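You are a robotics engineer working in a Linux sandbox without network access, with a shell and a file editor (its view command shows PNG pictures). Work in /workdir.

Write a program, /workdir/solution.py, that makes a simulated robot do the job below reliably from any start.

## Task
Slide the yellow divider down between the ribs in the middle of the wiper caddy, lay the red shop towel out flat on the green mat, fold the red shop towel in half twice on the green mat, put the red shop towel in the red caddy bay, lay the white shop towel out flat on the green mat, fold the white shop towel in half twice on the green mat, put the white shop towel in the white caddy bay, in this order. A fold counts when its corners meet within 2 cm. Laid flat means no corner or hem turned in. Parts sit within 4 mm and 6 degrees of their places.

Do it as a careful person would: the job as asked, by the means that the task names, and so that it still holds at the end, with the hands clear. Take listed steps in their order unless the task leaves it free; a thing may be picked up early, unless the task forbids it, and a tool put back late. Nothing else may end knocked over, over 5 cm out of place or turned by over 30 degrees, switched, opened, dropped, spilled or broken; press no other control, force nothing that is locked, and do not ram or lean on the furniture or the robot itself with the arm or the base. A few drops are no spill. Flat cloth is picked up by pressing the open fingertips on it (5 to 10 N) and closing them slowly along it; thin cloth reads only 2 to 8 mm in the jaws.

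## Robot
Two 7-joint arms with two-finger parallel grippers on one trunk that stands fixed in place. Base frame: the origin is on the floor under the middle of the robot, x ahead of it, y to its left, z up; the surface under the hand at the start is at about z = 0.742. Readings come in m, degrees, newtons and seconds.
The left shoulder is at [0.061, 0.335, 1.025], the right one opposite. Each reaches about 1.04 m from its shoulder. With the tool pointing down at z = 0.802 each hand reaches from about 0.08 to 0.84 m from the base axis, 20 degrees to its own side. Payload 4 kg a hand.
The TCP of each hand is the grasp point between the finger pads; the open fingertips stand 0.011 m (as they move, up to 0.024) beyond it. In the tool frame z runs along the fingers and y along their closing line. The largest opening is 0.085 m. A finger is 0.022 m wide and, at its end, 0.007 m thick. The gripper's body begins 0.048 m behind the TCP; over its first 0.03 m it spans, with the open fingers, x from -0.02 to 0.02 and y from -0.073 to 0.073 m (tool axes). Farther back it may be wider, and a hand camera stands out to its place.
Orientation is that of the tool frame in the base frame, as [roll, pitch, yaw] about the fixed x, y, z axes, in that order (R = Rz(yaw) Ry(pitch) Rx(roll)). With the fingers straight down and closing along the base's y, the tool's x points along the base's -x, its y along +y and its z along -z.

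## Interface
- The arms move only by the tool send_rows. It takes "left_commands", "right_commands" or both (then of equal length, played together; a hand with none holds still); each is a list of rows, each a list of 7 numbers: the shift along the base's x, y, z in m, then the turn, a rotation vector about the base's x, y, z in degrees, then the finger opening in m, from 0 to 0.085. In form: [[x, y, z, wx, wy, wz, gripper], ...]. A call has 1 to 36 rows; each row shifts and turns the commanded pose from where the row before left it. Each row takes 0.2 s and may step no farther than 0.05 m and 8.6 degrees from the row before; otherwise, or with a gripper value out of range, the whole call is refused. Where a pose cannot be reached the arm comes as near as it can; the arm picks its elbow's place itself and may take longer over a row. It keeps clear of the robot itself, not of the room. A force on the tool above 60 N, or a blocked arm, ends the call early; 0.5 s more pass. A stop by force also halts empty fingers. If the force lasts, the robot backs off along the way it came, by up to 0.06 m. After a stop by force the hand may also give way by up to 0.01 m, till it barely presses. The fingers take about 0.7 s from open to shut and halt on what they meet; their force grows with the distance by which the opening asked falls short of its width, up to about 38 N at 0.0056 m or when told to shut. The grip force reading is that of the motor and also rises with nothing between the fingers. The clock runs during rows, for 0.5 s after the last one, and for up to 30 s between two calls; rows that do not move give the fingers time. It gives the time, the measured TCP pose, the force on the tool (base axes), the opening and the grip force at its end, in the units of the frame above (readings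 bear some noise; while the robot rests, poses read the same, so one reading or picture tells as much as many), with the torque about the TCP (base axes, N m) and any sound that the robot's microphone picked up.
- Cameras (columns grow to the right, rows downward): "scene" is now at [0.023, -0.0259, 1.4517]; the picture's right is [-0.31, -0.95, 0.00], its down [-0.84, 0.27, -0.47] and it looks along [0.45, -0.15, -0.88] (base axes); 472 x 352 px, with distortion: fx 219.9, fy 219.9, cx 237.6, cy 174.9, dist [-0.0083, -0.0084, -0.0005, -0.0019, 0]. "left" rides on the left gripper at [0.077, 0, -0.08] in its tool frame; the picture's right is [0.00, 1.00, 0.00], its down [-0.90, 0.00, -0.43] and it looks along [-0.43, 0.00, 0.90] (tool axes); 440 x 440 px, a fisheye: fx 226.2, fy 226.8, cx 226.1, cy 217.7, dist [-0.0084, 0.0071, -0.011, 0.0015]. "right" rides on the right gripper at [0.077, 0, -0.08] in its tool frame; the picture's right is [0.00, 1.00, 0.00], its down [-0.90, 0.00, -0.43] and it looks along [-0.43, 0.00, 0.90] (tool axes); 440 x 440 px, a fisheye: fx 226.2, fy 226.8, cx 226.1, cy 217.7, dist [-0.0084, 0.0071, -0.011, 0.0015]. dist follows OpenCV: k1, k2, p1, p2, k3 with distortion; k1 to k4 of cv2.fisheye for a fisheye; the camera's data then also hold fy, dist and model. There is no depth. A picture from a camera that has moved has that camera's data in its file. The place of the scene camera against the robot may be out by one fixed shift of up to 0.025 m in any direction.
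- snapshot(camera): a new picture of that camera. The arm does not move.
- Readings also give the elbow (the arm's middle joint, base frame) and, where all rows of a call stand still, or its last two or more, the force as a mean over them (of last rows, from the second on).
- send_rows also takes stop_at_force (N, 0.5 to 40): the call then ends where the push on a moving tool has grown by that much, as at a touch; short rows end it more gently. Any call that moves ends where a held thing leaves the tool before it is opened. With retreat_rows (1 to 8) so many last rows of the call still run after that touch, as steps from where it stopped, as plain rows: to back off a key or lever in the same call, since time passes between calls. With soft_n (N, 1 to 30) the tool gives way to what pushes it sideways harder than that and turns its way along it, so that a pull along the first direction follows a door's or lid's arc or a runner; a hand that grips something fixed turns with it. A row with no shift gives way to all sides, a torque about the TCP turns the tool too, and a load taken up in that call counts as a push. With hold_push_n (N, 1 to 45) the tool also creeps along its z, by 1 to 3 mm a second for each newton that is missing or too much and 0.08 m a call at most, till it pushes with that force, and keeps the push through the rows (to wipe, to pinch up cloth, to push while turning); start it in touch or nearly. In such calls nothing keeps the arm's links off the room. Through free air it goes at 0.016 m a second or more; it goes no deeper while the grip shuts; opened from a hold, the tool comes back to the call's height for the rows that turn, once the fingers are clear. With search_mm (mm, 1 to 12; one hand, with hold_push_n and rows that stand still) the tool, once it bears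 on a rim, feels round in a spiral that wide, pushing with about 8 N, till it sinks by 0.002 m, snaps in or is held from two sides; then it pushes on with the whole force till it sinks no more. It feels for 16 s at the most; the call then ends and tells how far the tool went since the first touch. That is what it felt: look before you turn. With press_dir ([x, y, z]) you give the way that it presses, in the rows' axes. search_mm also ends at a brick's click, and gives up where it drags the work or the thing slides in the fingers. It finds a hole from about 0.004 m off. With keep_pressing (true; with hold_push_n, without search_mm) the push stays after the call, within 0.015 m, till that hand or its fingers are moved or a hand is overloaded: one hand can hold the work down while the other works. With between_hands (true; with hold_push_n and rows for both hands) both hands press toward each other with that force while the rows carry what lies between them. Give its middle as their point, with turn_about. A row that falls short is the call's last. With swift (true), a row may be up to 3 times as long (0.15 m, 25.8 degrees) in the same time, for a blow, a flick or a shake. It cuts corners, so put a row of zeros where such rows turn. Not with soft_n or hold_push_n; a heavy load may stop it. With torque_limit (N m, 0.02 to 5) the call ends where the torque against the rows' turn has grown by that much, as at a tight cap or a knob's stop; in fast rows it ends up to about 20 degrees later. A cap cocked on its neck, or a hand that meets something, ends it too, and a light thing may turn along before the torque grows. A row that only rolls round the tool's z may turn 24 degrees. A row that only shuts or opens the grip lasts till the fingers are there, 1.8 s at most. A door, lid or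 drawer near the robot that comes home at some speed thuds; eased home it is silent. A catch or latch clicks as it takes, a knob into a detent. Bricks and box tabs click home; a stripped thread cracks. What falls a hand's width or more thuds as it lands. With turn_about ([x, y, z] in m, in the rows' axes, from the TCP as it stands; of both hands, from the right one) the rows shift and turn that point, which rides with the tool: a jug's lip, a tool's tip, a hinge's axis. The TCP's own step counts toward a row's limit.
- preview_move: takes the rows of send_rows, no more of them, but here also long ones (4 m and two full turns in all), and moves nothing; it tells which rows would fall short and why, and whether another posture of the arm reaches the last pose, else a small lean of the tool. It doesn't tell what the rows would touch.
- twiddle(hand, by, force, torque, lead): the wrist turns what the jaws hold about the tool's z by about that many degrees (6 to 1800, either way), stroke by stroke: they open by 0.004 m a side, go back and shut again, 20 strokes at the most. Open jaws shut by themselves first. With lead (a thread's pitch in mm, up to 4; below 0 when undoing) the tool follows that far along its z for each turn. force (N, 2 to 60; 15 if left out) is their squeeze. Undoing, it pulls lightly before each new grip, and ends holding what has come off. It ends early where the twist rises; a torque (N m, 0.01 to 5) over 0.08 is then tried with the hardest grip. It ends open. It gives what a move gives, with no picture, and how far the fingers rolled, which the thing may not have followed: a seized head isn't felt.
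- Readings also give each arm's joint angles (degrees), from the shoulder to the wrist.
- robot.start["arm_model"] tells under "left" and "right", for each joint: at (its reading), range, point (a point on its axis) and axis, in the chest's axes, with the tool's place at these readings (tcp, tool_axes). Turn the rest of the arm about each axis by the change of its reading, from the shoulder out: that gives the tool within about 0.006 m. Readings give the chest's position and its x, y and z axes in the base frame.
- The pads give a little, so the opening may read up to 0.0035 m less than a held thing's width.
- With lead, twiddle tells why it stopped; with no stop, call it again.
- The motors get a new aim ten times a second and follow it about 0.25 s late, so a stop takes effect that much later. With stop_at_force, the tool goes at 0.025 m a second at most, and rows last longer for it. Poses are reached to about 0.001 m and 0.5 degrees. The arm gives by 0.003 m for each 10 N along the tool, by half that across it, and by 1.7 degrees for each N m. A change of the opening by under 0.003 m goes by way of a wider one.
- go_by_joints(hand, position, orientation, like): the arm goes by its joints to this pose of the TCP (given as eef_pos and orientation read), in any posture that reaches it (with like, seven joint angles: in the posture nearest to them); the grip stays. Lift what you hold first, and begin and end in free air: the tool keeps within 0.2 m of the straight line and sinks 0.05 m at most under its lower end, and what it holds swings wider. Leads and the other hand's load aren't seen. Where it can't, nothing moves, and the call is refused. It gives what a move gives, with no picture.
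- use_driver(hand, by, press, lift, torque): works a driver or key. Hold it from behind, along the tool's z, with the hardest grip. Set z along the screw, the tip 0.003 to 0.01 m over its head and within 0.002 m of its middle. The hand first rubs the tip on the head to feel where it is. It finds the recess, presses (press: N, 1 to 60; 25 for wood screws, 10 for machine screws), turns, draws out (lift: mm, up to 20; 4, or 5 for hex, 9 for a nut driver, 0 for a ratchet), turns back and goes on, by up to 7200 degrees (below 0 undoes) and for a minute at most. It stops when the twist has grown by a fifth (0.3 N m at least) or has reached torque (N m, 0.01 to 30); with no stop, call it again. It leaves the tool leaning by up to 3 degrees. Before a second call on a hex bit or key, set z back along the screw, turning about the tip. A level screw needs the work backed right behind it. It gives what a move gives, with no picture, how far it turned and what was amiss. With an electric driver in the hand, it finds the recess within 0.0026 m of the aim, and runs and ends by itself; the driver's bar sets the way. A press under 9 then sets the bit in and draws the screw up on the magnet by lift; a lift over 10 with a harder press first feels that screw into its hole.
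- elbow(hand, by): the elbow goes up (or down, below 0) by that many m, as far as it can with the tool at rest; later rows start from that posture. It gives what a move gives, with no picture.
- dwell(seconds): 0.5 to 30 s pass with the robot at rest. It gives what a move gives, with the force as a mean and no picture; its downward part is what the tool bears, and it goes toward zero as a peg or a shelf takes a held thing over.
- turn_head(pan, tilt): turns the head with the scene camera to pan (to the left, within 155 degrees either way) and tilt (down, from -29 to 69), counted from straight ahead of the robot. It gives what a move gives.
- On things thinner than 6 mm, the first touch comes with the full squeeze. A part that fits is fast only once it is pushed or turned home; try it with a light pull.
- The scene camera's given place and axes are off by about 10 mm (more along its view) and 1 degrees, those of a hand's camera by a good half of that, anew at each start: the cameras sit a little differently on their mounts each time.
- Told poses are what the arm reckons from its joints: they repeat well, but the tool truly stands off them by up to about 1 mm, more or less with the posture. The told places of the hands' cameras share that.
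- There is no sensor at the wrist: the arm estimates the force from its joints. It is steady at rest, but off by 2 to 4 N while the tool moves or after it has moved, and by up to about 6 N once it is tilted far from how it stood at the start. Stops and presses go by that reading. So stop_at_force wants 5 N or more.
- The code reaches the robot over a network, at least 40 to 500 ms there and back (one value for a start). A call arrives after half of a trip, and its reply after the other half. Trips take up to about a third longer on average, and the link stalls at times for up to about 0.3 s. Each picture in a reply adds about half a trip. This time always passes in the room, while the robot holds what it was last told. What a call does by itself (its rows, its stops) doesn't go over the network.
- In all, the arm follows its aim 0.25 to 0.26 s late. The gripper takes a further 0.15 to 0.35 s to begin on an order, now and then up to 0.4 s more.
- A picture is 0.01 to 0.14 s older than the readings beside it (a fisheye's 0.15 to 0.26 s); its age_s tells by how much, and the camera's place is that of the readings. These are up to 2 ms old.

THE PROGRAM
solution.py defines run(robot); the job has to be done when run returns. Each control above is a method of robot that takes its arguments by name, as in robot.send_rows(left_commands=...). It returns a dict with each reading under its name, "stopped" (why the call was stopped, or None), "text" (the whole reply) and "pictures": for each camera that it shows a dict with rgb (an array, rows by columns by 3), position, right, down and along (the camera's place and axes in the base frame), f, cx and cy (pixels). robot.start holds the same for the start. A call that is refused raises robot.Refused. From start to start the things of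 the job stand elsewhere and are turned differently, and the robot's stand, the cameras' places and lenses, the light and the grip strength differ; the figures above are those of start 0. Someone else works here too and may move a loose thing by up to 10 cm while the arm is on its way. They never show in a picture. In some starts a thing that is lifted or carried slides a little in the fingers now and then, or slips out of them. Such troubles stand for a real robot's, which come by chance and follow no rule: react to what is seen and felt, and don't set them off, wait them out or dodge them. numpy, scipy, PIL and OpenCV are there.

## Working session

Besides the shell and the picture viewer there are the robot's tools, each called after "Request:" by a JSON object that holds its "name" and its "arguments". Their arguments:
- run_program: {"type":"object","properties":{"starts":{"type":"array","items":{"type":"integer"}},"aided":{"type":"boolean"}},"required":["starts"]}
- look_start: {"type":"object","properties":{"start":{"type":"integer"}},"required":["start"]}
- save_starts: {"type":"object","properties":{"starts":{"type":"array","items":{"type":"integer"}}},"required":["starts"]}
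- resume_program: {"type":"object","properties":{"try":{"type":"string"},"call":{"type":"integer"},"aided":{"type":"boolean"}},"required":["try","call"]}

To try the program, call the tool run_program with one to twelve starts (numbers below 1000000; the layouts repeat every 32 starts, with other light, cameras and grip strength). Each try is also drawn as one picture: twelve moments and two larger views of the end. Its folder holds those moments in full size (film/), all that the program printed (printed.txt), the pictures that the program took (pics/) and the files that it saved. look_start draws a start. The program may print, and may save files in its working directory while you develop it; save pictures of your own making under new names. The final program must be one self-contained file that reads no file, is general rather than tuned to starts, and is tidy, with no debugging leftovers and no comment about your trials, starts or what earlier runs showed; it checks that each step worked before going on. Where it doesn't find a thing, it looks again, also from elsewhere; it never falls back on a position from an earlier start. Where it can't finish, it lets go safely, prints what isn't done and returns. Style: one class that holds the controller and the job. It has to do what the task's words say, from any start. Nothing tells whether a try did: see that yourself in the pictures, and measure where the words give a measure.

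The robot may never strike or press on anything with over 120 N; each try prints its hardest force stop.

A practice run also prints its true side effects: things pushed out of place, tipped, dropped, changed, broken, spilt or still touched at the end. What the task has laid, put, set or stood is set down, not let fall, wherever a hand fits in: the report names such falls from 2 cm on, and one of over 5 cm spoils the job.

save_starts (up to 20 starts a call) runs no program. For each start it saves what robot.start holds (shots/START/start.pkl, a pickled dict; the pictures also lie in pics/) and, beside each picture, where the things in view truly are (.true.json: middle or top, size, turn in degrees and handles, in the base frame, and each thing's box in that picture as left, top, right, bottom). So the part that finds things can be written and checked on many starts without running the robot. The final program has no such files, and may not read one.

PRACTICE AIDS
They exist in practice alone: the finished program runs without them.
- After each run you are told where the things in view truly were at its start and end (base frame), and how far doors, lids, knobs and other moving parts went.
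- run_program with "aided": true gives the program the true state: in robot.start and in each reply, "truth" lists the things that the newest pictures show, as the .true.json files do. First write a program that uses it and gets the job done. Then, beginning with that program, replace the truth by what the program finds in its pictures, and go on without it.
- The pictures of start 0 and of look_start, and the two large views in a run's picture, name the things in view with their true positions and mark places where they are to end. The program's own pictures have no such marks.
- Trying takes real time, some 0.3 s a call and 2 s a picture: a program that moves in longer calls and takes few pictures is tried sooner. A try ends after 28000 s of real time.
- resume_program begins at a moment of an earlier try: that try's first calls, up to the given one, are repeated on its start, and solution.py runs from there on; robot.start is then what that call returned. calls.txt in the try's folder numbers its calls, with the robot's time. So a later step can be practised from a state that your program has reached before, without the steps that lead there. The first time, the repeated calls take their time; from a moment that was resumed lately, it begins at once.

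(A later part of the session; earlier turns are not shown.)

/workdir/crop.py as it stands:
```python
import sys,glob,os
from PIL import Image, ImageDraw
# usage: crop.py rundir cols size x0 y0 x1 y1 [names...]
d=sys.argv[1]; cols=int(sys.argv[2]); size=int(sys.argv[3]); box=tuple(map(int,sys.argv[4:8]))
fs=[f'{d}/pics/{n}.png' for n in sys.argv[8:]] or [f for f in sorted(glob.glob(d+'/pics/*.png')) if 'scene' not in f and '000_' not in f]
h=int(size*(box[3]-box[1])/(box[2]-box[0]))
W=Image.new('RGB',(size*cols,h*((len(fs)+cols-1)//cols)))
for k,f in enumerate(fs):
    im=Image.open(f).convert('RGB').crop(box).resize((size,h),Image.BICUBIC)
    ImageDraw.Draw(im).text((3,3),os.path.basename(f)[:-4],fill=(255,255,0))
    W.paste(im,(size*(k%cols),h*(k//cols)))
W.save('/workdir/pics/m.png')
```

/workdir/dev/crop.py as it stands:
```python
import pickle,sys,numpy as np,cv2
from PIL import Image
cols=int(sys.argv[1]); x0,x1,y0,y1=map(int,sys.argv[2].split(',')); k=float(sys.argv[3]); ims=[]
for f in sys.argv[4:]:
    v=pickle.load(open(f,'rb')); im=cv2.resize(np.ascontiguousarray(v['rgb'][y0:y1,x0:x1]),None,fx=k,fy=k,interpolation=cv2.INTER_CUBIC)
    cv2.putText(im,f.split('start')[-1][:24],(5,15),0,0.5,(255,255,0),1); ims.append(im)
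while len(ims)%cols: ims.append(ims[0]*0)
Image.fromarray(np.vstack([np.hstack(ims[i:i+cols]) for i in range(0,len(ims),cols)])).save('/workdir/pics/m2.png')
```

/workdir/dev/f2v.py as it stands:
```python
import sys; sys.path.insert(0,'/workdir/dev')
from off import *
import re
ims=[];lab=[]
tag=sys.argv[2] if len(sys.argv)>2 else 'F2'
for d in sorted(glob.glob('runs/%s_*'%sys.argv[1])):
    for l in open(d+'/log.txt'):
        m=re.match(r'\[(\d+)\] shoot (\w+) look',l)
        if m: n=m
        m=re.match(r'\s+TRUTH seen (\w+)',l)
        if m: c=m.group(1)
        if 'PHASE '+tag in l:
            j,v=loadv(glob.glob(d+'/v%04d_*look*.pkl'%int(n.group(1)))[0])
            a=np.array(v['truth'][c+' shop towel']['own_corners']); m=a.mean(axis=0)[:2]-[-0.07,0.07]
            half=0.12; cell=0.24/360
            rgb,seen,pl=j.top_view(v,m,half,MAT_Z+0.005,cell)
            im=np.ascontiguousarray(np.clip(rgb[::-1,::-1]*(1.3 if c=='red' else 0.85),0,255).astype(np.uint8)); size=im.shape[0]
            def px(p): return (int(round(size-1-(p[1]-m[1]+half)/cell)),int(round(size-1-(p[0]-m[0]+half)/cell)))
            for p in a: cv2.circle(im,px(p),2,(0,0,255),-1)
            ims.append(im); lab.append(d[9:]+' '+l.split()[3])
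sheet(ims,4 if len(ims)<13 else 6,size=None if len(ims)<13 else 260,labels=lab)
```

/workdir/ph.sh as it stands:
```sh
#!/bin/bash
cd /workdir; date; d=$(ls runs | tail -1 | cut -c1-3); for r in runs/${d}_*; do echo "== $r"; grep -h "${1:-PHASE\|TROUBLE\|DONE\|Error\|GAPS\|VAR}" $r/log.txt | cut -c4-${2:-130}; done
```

```bash
cd /workdir && ./ph.sh 'PHASE F\|PHASE taken\|PHASE lifted\|PHASE relaid\|PHASE stowed\|TROUBLE\|Error\|VAR\|>> hem_overlap' 150 | sed 's/PHASE //; s/ top / /; s/>> hem_overlap.*=/overlap/; s/gap 8[45].. 8[45]..//'
```

```text
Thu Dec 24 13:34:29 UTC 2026
== runs/097_start0
VAR {'SQUARING': 0.45}
F1 max 5 x [ -2   2   2  -2] y [-149 -151 148 151] z [  2   2   1   2] at [440 -118] 0.754 0.52 
overlap 0.0055
F2 max 19 x [ -4   5   2  -3] y [-10   7   1   3] z [  1   1   2   3] at [462 -12] 0.771 0.26 
VAR grip (0.04, 0.007, 1.5, 14, 0.0, 1.1)
taken max 20 x [ -6   3   2   1] y [-12   6   1   4] z [  1   1   2   3] at [456  -9] 0.783 0.23 gap 85.1 2.4
lifted max 45 x [  2  12  -2 -10] y [-20  10  -0  10] z [ 14  41  38  45] at [510 -20] 0.924 0.1 gap 85.1 2.4
relaid max 46 x [-15  11   1   4] y [-23  15  -1   8] z [  1   1   1   3] at [458 -63] 0.772 0.26 
== runs/097_start1
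VAR {'SQUARING': 0.9}
F1 max 4 x [ -0  -2  -0   2] y [-148 -149 148 150] z [  2   1   1   1] at [442 -67] 0.756 0.52 
overlap 0.0055
F2 max 12 x [  0   2   2  -4] y [ -3   7  -5   2] z [  1   1   3   3] at [448 -27] 0.763 0.27 
VAR grip (0.04, 0.007, 1.5, 14, 0.02, 1.1)
taken max 11 x [ -1   1   2  -3] y [ -4   6  -5   3] z [  1   1   2   3] at [449 -26] 0.766 0.26 gap 85.1 2.0
lifted max 109 x [-38 -36  54  20] y [  4  14 -38  18] z [  1   2  36  43] at [486 -34] 0.918 0.17 gap 85.1 2.0
stowed max 183 x [-51 -40  -1  92] y [ 54  50 -43 -60] z [  5   1  15   3] at [624 -316] 0.804 0.31 
== runs/097_start14
VAR {'SQUARING': 0.45}
F1 max 4 x [  1  -1  -1   0] y [-148 -149 146 150] z [  2   1   1   1] at [441 -15] 0.754 0.52 
overlap 0.0055
F2 max 175 x [-76  48  90 -62] y [-20   2  38 -20] z [  3   1   1   2] at [528  32] 0.772 0.35 
== runs/097_start16
VAR {'SQUARING': 0.9}
F1 max 4 x [  2  -1   1  -2] y [-148 -148 148 150] z [  1   1   1   1] at [442 -46] 0.754 0.52 
overlap 0.0070
F2 max 21 x [-11  -5   5  10] y [ -6   3   6  -2] z [  2   4   2   4] at [455 -12] 0.763 0.27 
VAR grip (0.05, 0.008, 3.0, 12, 0.01, 1.0)
taken max 22 x [-10  -6   6  10] y [ -6   2   6  -2] z [  1   4   2   4] at [456 -12] 0.781 0.23 gap 84.7 10.3
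lifted max 91 x [-34 -30  53  12] y [  2  12  -6  -9] z [  2   4  29  42] at [479 -31] 0.915 0.16 gap 84.7 9.9
relaid max 60 x [-19  -7   6  21] y [ 21  27 -32 -17] z [  2   4   7   3] at [448 -62] 0.777 0.25 
== runs/097_start17
VAR {'SQUARING': 0.45}
F1 max 34 x [-11  -1  17  -5] y [-144 -147 132 158] z [  1   1   0   1] at [449 -38] 0.756 0.51 
overlap 0.0080
F2 max 28 x [ -1   3  10 -11] y [ -2   6 -11   7] z [  1   1   3   3] at [460 -12] 0.773 0.26 
VAR grip (0.04, 0.007, 1.5, 14, 0.02, 1.1)
taken max 28 x [ -0   2  10 -12] y [ -3   6 -11   7] z [  1   2   3   3] at [460 -11] 0.787 0.23 gap 85.1 6.8
lifted max 71 x [ 20   3   2 -26] y [  4  17 -14  -6] z [ 48  62   0   1] at [489  -5] 0.928 0.11 gap 85.1 6.8
relaid max 38 x [  4  20  -4 -18] y [ -7  13 -16  10] z [  9   3   0   1] at [468 -49] 0.784 0.26 
VAR grip (0.05, 0.008, 3.0, 12, 0.01, 1.0)
taken max 48 x [  5  24  -8 -22] y [ -4  16 -19   7] z [  4   4   0   1] at [471 -46] 0.784 0.24 gap 85.1 2.1
lifted max 129 x [ 62   6 -26 -42] y [-21  24 -15  11] z [ 41 119   0   1] at [486 -47] 0.937 0.16 gap 85.1 2.1
stowed max 309 x [ 77  75 -49 -103] y [-52 -139  78 113] z [  3   6   1   1] at [631 -289] 0.792 0.44 
== runs/097_start19
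VAR {'SQUARING': 0.45}
F1 max 26 x [ -9  17  -3  -5] y [-148 -149 144 153] z [  1   1   1   1] at [447 -52] 0.758 0.52 
overlap 0.0035
F2 max 168 x [-84  84  60 -59] y [-23 -23  52  -6] z [  1   1   4   1] at [517 -10] 0.774 0.33 
== runs/097_start2
VAR {'SQUARING': 0.45}
F1 max 7 x [  1   1   1  -2] y [-149 -148 146 152] z [  2   1   1   1] at [440 -48] 0.754 0.52 
overlap 0.0030
F2 max 22 x [-10  -2   0  12] y [ -2   4  -8   4] z [  3   5   4   3] at [460 -16] 0.772 0.25 
VAR grip (0.04, 0.007, 1.5, 14, 0.0, 1.1)
taken max 26 x [-10  -4  -1  16] y [  0   6  -6   0] z [  2   4   4   5] at [456 -19] 0.774 0.22 gap 85.1 2.3
lifted max 40 x [ 15   3  -4 -13] y [  4   8  -7  -5] z [ 17  23  30  44] at [508 -38] 0.932 0.07 gap 85.1 2.3
relaid max 21 x [ -8  -6   0  12] y [  2   6  -6  -2] z [  2   5   5   5] at [458 -80] 0.771 0.26 
VAR grip (0.04, 0.007, 1.5, 14, 0.02, 1.1)
taken max 20 x [ -8  -6   1  12] y [  2   6  -7  -1] z [  2   4   5   5] at [459 -80] 0.778 0.25 gap 85.1 1.6
lifted max 78 x [-29 -30  25  33] y [ -9  -6   8   7] z [  2   3  28  46] at [485 -97] 0.928 0.12 gap 85.1 1.6
relaid max 38 x [ -8  -7   0  15] y [-12  -8  16   4] z [  3   7  24  29] at [459 -90] 0.775 0.23 
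VAR grip (0.05, 0.008, 3.0, 12, 0.01, 1.0)
taken max 45 x [-12 -12   2  20] y [-10  -9  16   4] z [  4   6  30  33] at [462 -91] 0.778 0.21 gap 85.1 2.0
lifted max 68 x [-24 -25  29  21] y [ -4  -2  11  -5] z [  2   4  31  53] at [489 -117] 0.929 0.12 gap 85.1 2.0
stowed max 93 x [-45 -31  42  35] y [ 10 -19  11  -3] z [ 40  21   8   5] at [525 -323] 0.786 0.27 
== runs/097_start23
VAR {'SQUARING': 0.9}
F1 max 15 x [ -4  -5  11  -2] y [-148 -151 146 153] z [  2   1   1   1] at [445 -156] 0.757 0.51 
overlap 0.0050
F2 max 19 x [ -1   1   9 -10] y [ -6   2   4   0] z [  1   1   2   1] at [461 -13] 0.766 0.27 
VAR grip (0.04, 0.007, 1.5, 14, 0.0, 1.1)
taken max 18 x [ -2   0  10  -8] y [ -8   0   4   4] z [  1   1   2   1] at [460 -10] 0.78 0.25 gap 85.3 9.7
lifted max 106 x [-42 -42  54  30] y [-10  -0   2   8] z [  1   1  45  33] at [502 -24] 0.926 0.15 gap 85.3 9.7
relaid max 112 x [-46 -44  58  32] y [-31 -22   5  49] z [  1   1   3   1] at [454 -109] 0.791 0.29 
== runs/097_start27
VAR {'SQUARING': 0.9}
F1 max 27 x [ -0  -2   9  -6] y [-144 -147 134 156] z [  2   1   0   2] at [444 -121] 0.755 0.53 
overlap 0.0065
F2 max 32 x [ -8  -8  18  -2] y [ -6   8 -10   8] z [  1   1   3   6] at [472 -14] 0.766 0.28 
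VAR grip (0.05, 0.008, 3.0, 12, 0.01, 1.0)
taken max 36 x [-10 -12  18   2] y [ -5   8 -11   8] z [  1   1   3   7] at [468 -17] 0.782 0.24 gap 85.3 2.5
lifted max 51 x [  9   1   1 -12] y [-12  -1  -7  21] z [ 15  16  62  47] at [515 -34] 0.933 0.09 gap 85.3 2.5
relaid max 41 x [-14 -14  26   2] y [-10   2  -6  14] z [  1   1   4   2] at [460 -84] 0.768 0.27 
VAR grip (0.04, 0.007, 1.5, 14, 0.0, 1.1)
taken max 49 x [-18 -19  21  15] y [-13  -1  -9  23] z [  1   1   4   3] at [463 -83] 0.775 0.25 gap 85.3 1.9
lifted max 131 x [-38 -38  36  42] y [-14  -4 -22  39] z [  1   1  48  90] at [506 -100] 0.936 0.15 gap 85.3 1.9
stowed max 196 x [-71 -54  30  96] y [ 46  41 -35 -53] z [ 46  67   3  19] at [620 -386] 0.809 0.31 
== runs/097_start5
VAR {'SQUARING': 0.9}
F1 max 5 x [  0  -2  -0   2] y [-146 -150 146 150] z [  2   1   1   1] at [440 -42] 0.754 0.51 
overlap 0.0045
F2 max 22 x [ -6  -9  10   5] y [ -7   8   8  -8] z [  1   1   6   3] at [459 -15] 0.771 0.27 
VAR grip (0.04, 0.007, 1.5, 14, 0.0, 1.1)
taken max 25 x [ -8 -12  10   9] y [ -8   8   8  -6] z [  1   1   5   4] at [462 -16] 0.773 0.25 gap 85.3 2.0
lifted max 73 x [-14 -19  18  14] y [-23  -8  31   1] z [  1   1  38  41] at [487 -47] 0.927 0.14 gap 85.3 2.0
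relaid max 44 x [-10  -6   9   7] y [-13  -1  27 -12] z [  1   2   3  23] at [454 -88] 0.771 0.27 
VAR grip (0.04, 0.007, 1.5, 14, 0.02, 1.1)
taken max 43 x [-12  -8   8  12] y [-13  -2  25 -10] z [  1   1   2  23] at [456 -89] 0.785 0.24 gap 85.3 2.4
lifted max 111 x [-19 -25  31  14] y [-32 -18  49   2] z [  1   1  59  63] at [473 -95] 0.943 0.1 gap 85.3 2.4
relaid max 106 x [-21 -14  19  17] y [-40 -25  57   7] z [ 16  16   3   3] at [470 -81] 0.811 0.3 
== runs/097_start7
VAR {'SQUARING': 0.45}
F1 max 7 x [  5   1  -3  -2] y [-151 -146 146 150] z [  8   6   1   2] at [450 -66] 0.766 0.5 
overlap 0.0065
F2 max 66 x [ 32  23 -26 -28] y [ 13  13 -13 -14] z [  1   2   1   2] at [475  -9] 0.77 0.29 
== runs/097_start9
VAR {'SQUARING': 0.9}
F1 max 22 x [ -2  12  -5  -4] y [-153 -137 144 147] z [  5   1   1   1] at [442 -41] 0.754 0.52 
overlap 0.0070
F2 max 24 x [-14   8   2   4] y [ -2 -10   8   4] z [  1   4   6   7] at [464 -16] 0.768 0.26 
VAR grip (0.04, 0.007, 1.5, 14, 0.02, 1.1)
taken max 30 x [-18   4   2  12] y [ -1 -10   8   3] z [  1   5   6   7] at [464 -19] 0.774 0.24 gap 85.2 1.9
lifted max 66 x [-22  -8  28   2] y [ -1 -19  20   1] z [  1  13  39  57] at [500 -19] 0.928 0.13 gap 85.2 1.9
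relaid max 52 x [-24 -16  10  28] y [  1 -16  17  -3] z [  1  14   1   2] at [462 -59] 0.773 0.29 
```

```bash
cd /workdir && python3 dev/f2v.py 097; grep -h '>> middle_line' runs/097_*/log.txt | cut -c25-120
```

```text
 2)>) = (([ 0.4334 -0.1163], [ 0.5874 -0.1218]), 180.1250)
 2)>) = (([ 0.432  -0.0655], [ 0.5865 -0.0722]), 180.0354)
 2)>) = (([ 0.436  -0.0156], [ 0.5879 -0.0058]), 180.1144)
 2)>) = (([ 0.4378 -0.0457], [ 0.5901 -0.0335]), 181.0799)
 2)>) = (([ 0.4374 -0.0323], [ 0.5908 -0.0423]), 179.1253)
 2)>) = (([ 0.4392 -0.0503], [ 0.5936 -0.0409]), 180.1484)
 2)>) = (([ 0.4349 -0.0464], [ 0.5879 -0.0344]), 180.8994)
 2)>) = (([ 0.4365 -0.1563], [ 0.59   -0.1658]), 179.0931)
 2)>) = (([ 0.4325 -0.1152], [ 0.5871 -0.1199]), 181.0399)
 2)>) = (([ 0.4336 -0.0424], [ 0.587  -0.0347]), 180.1650)
 2)>) = (([ 0.4385 -0.0576], [ 0.5883 -0.0762]), 178.3124)
 2)>) = (([ 0.433  -0.0455], [ 0.5859 -0.0345]), 181.0186)
```

View /workdir/pics/m.png

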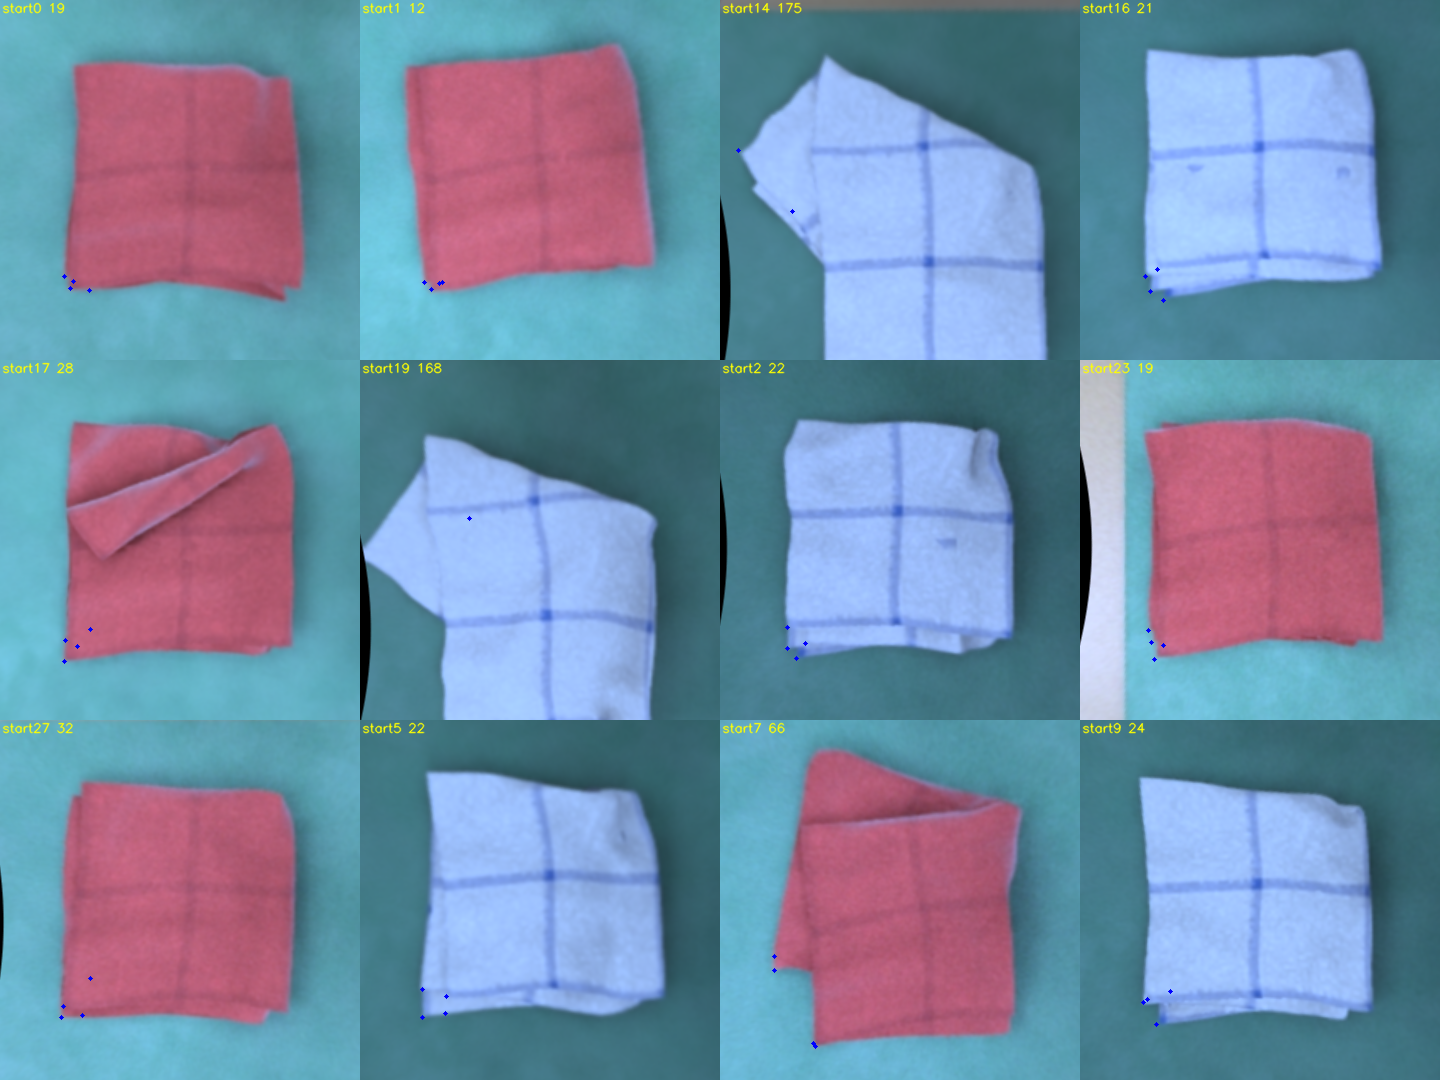

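```bash
cd /workdir && L=""; for s in 14 19 5 16 2; do L="$L $(ls runs/097_start$s/*hem_overlap.pkl | head -1) $(ls runs/097_start$s/*left_squeeze.pkl | head -1) $(ls runs/097_start$s/*left_note.pkl | head -1)"; done; python3 dev/crop.py 3 126,326,190,290 2.3 $L; grep -h 'PHASE pinched\|PHASE hanging' runs/097_start{14,19,5,16,2,7}/log.txt | cut -c10-130; grep -A14 'shoot left hem_overlap' runs/097_start14/log.txt | cut -c1-220
```

```text
pinched max 285 x [ -3   3  -1   1] y [-128 -144 140 132] z [  1   1   1   2] at [446 -16] top 0.762 0.45 gap 2.0 1.5
hanging max 133 x [-52  54  43 -44] y [ 12 -54  14  28] z [ 27   1   1  35] at [510  94] top 0.918 0.13 gap 2.0 1.5
pinched max 284 x [-20  32  -4  -8] y [-120 -147 135 133] z [  1   1   1   1] at [458 -54] top 0.765 0.47 gap 2.1 2.1
hanging max 165 x [-76  84  36 -43] y [ -8 -24  20  12] z [ 37   1   1  32] at [510  66] top 0.917 0.13 gap 2.1 2.1
pinched max 263 x [  6   4  -6  -2] y [-127 -132 129 131] z [  2   1   1   1] at [440 -46] top 0.769 0.45 gap 2.4 1.7
hanging max 51 x [ -5 -10  10   4] y [-22 -22  26  18] z [ 33  27  33  52] at [461  82] top 0.922 0.11 gap 2.4 1.7
pinched max 264 x [  4   0  -6   0] y [-131 -131 133 130] z [  2   1   1   2] at [442 -49] top 0.764 0.45 gap 2.4 2.0
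hanging max 35 x [-10  -6   6  10] y [-14  -6   6  14] z [ 30  26  24  38] at [456  80] top 0.919 0.09 gap 2.4 2.0
pinched max 251 x [  9   9  -9  -9] y [-124 -122 120 126] z [  1   1   1   1] at [436 -56] top 0.767 0.44 gap 2.3 2.0
hanging max 63 x [-10  -4   2  14] y [-34 -13  24  24] z [ 32  29  42  37] at [460  78] top 0.919 0.11 gap 2.3 2.0
pinched max 263 x [ 24  10 -15 -18] y [-130 -125 126 129] z [ 11   5   1   2] at [457 -66] top 0.767 0.42 gap 1.9 1.9
hanging max 69 x [ 30  16 -22 -24] y [-16  -1   3  13] z [ 14  23  46  47] at [476  83] top 0.918 0.1 gap 1.9 1.9
[70] shoot left hem_overlap
   >> hem_overlap([  0.4436  -0.015    0.769   -2.7564 -26.9688   1.2984   0.045 ]) = 0.0055
[71] t=161.5 set_down<take_up | l4 [0.4424, -0.0152, 0.7693] F=[-3.7, 0.8, 0.8] gap=45.2 g=0.0 j7=53 | r4 [0.5651, -0.0106, 0.7673] F=[0.4, 0.3, 0.0] gap=45.2 g=0.0 j7=-32
[72] shoot left squeeze
[73] t=170.4 squeeze<squeeze | l13 [0.444, -0.0166, 0.7696] F=[-2.3, 0.4, 7.3] gap=4.0 g=4.3 j7=53 | r13 [0.5671, -0.0094, 0.7683] F=[-0.3, -0.5, 8.8] gap=1.5 g=33.6 j7=-32
[74] t=171.9 let_go<take_hold | l2 [0.4425, -0.0153, 0.7706] F=[-3.0, 0.0, -1.1] gap=2.0 g=33.3 j7=54 | r2 [0.5646, -0.0111, 0.7694] F=[1.7, 0.4, -1.6] gap=1.5 g=33.3 j7=-32
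[75] shoot left note
   PHASE pinched max 285 x [ -3   3  -1   1] y [-128 -144 140 132] z [  1   1   1   2] at [446 -16] top 0.762 0.45 gap 2.0 1.5
[76] t=174.5 halve<fold_again | l10 [0.441, -0.0117, 0.914] F=[-0.5, 1.1, -2.5] gap=2.0 g=34.3 j7=83 | r10 [0.566, -0.0145, 0.9119] F=[-1.8, 0.3, -1.4] gap=1.5 g=33.8 j7=-32
[77] t=176.7 carry<carry | l8 [0.4581, 0.085, 0.9258] F=[-1.1, 2.2, -1.5] gap=2.0 g=33.6 j7=90 | r8 [0.5832, 0.0849, 0.924] F=[-0.3, 0.1, -2.4] gap=1.5 g=33.9 j7=-19
[78] shoot right note
   PHASE hanging max 133 x [-52  54  43 -44] y [ 12 -54  14  28] z [ 27   1   1  35] at [510  94] top 0.918 0.13 gap 2.0 1.5
[79] t=182.2 carry<carry | l24 [0.4577, -0.1311, 0.7749] F=[0.9, 2.0, -0.2] gap=2.0 g=33.4 j7=93 | r24 [0.5828, -0.1317, 0.7728] F=[0.2, 1.0, -1.0] gap=1.5 g=33.7 j7=9
[80] t=183.8 let_go<halve | l3 [0.4581, -0.1313, 0.7781] F=[-2.8, 2.1, -0.2] gap=20.8 g=0.0 j7=94 | r3 [0.5837, -0.1314, 0.7761] F=[2.4, 1.2, -1.7] gap=20.8 g=0.1 j7=9
[81] t=185.6 let_go<halve | l5 [0.4576, -0.1589, 0.8105] F=[-2.3, -0.3, -1.5] gap=20.8 g=0.0 j7=100 | r5 [0.5841, -0.1594, 0.8095] F=[2.2, 1.5, -2.7] gap=20.8 g=0.2 j7=10
```

View /workdir/pics/m2.png

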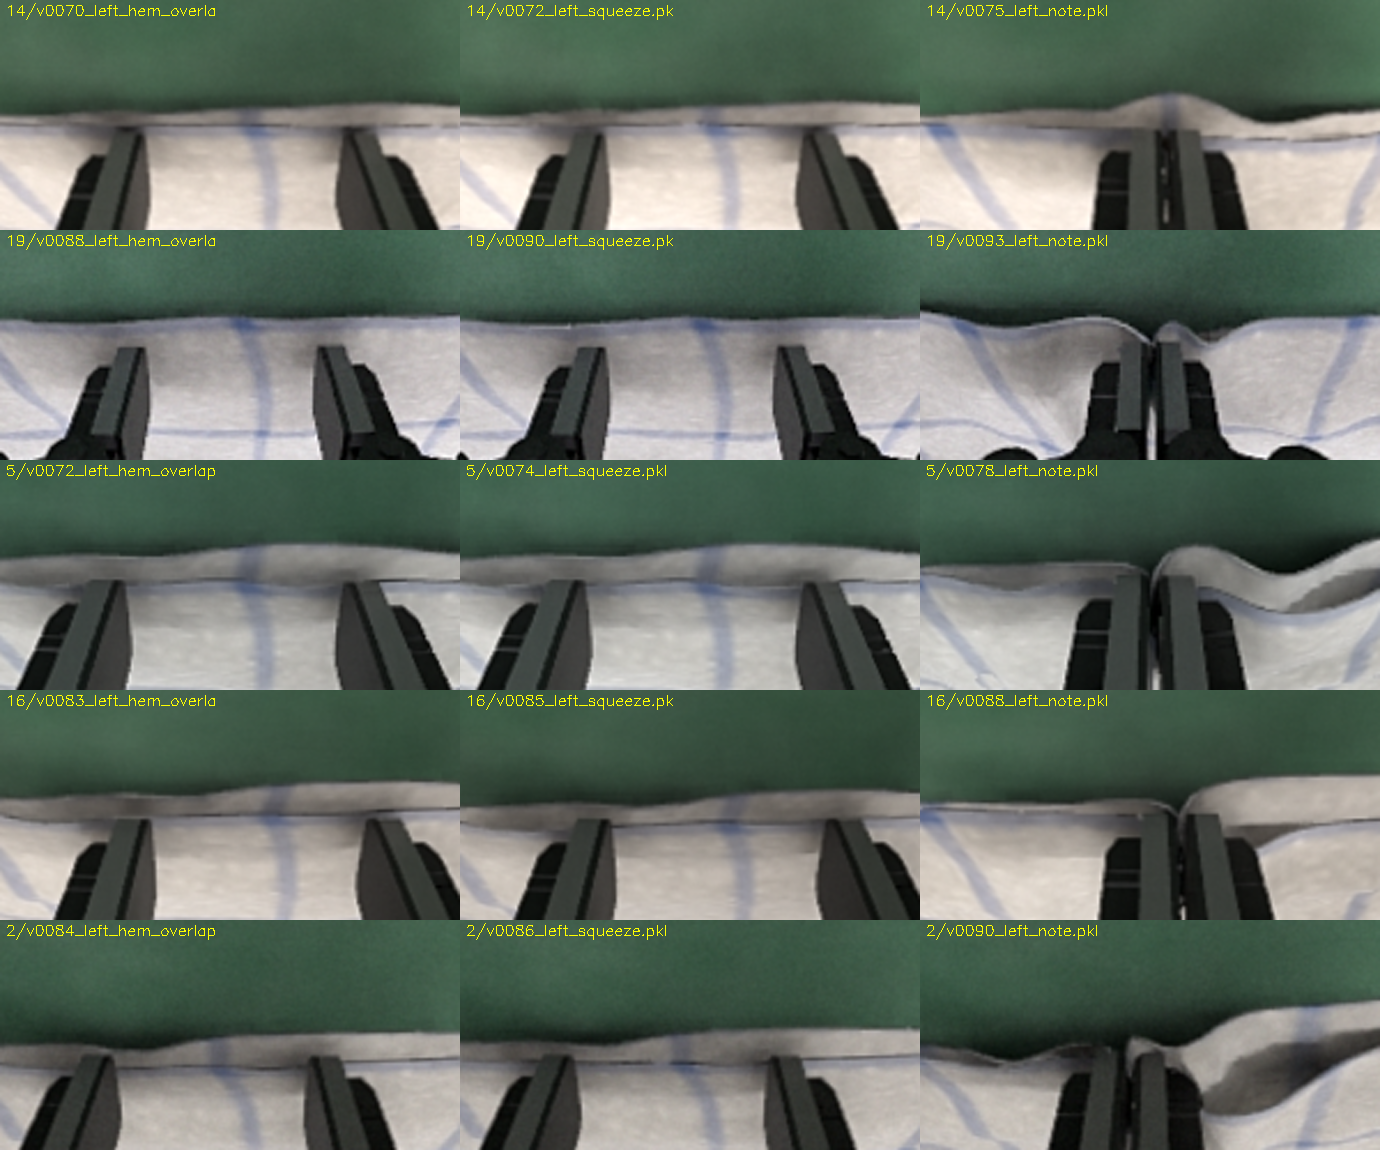

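```bash
cd /workdir && sed -n '/def stow/,$p' src_v16/70_fold.py; grep STOW src_v16/00_head.py; python3 dev/crop.py 4 70,370,60,300 1.3 $(ls runs/091_*/*look_stowed.pkl runs/094_*/*look_stowed.pkl runs/096_*/*look_stowed.pkl runs/097_*/*look_stowed.pkl); cp src_v19/70_fold.py /tmp/70_v19.py
```

```text
    def stow(self, colour, outline):
        """Lifts the folded towel by its last crease and trails it over the rim into its bay."""
        middle, size, way = self.box_of(outline, self.mat[2] - 90)
        out = self.unit(way)
        edge = middle + size[0] / 2 * out + self.hem_side * STOW_ASIDE * self.unit(way + 90)
        edge += self.depth_in(outline, edge) * out
        grasp = self.touching("right", edge - (STOW_GAP / 2 - STOW_BEYOND) * out, [way - 90], STOW_GAP, tilt=STOW_TILT * out)
        self.pinch(colour, outline, {"right": grasp}, STOW_PUSH, -STOW_DRIFT * (STOW_GAP / 2 - 0.003) * out)
        start = self.tip_of(self.aim["right"])[:2]
        ahead, aside = (start - middle) @ out, (start - middle) @ self.unit(way + 90)

        def pose(at, heading, height, gap=0.0):
            return {"right": self.reach("right", [*at, TOUCH_Z + height], heading - 90, gap)}

        def at_bay(behind, *rest):
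            heading = self.nearest_turn(self.caddy[2], -90.0, 90)
            return pose(self.bay(colour) + (ahead - behind) * self.unit(heading) + aside * self.unit(heading + 90), heading, *rest)

        self.carry({**pose(start - 0.005 * out, way, 0.04), "step": 0.012},
                   {**pose(start - 0.04 * out, way, 0.11), "step": 0.02},
                   {**pose(start - 0.06 * out, way, 0.16), "step": 0.02})
        self.carry({**at_bay(0.19, 0.16), "step": 0.02}, {"rows": 2})
        self.carry({**at_bay(0.14, 0.13), "step": 0.012}, {**at_bay(0.07, 0.08), "step": 0.012},
                   {**at_bay(0.0, 0.04), "step": 0.012}, {**at_bay(-0.02, 0.012), "step": 0.008},
                   {**at_bay(-0.014, 0.006), "step": 0.008})
        self.let_go({**at_bay(-0.016, 0.006, 0.022), "rows": 5, "ramp": True}, {**at_bay(-0.016, 0.06, 0.022), "step": 0.01})
        self.look("right", self.looking_at("right", self.bay(colour), 0.22))
STOW_TILT = 1.5
STOW_PUSH = 14.0
STOW_GAP = 0.04
STOW_BEYOND = 0.007
STOW_ASIDE = 0.012
STOW_DRIFT = 1.1
```

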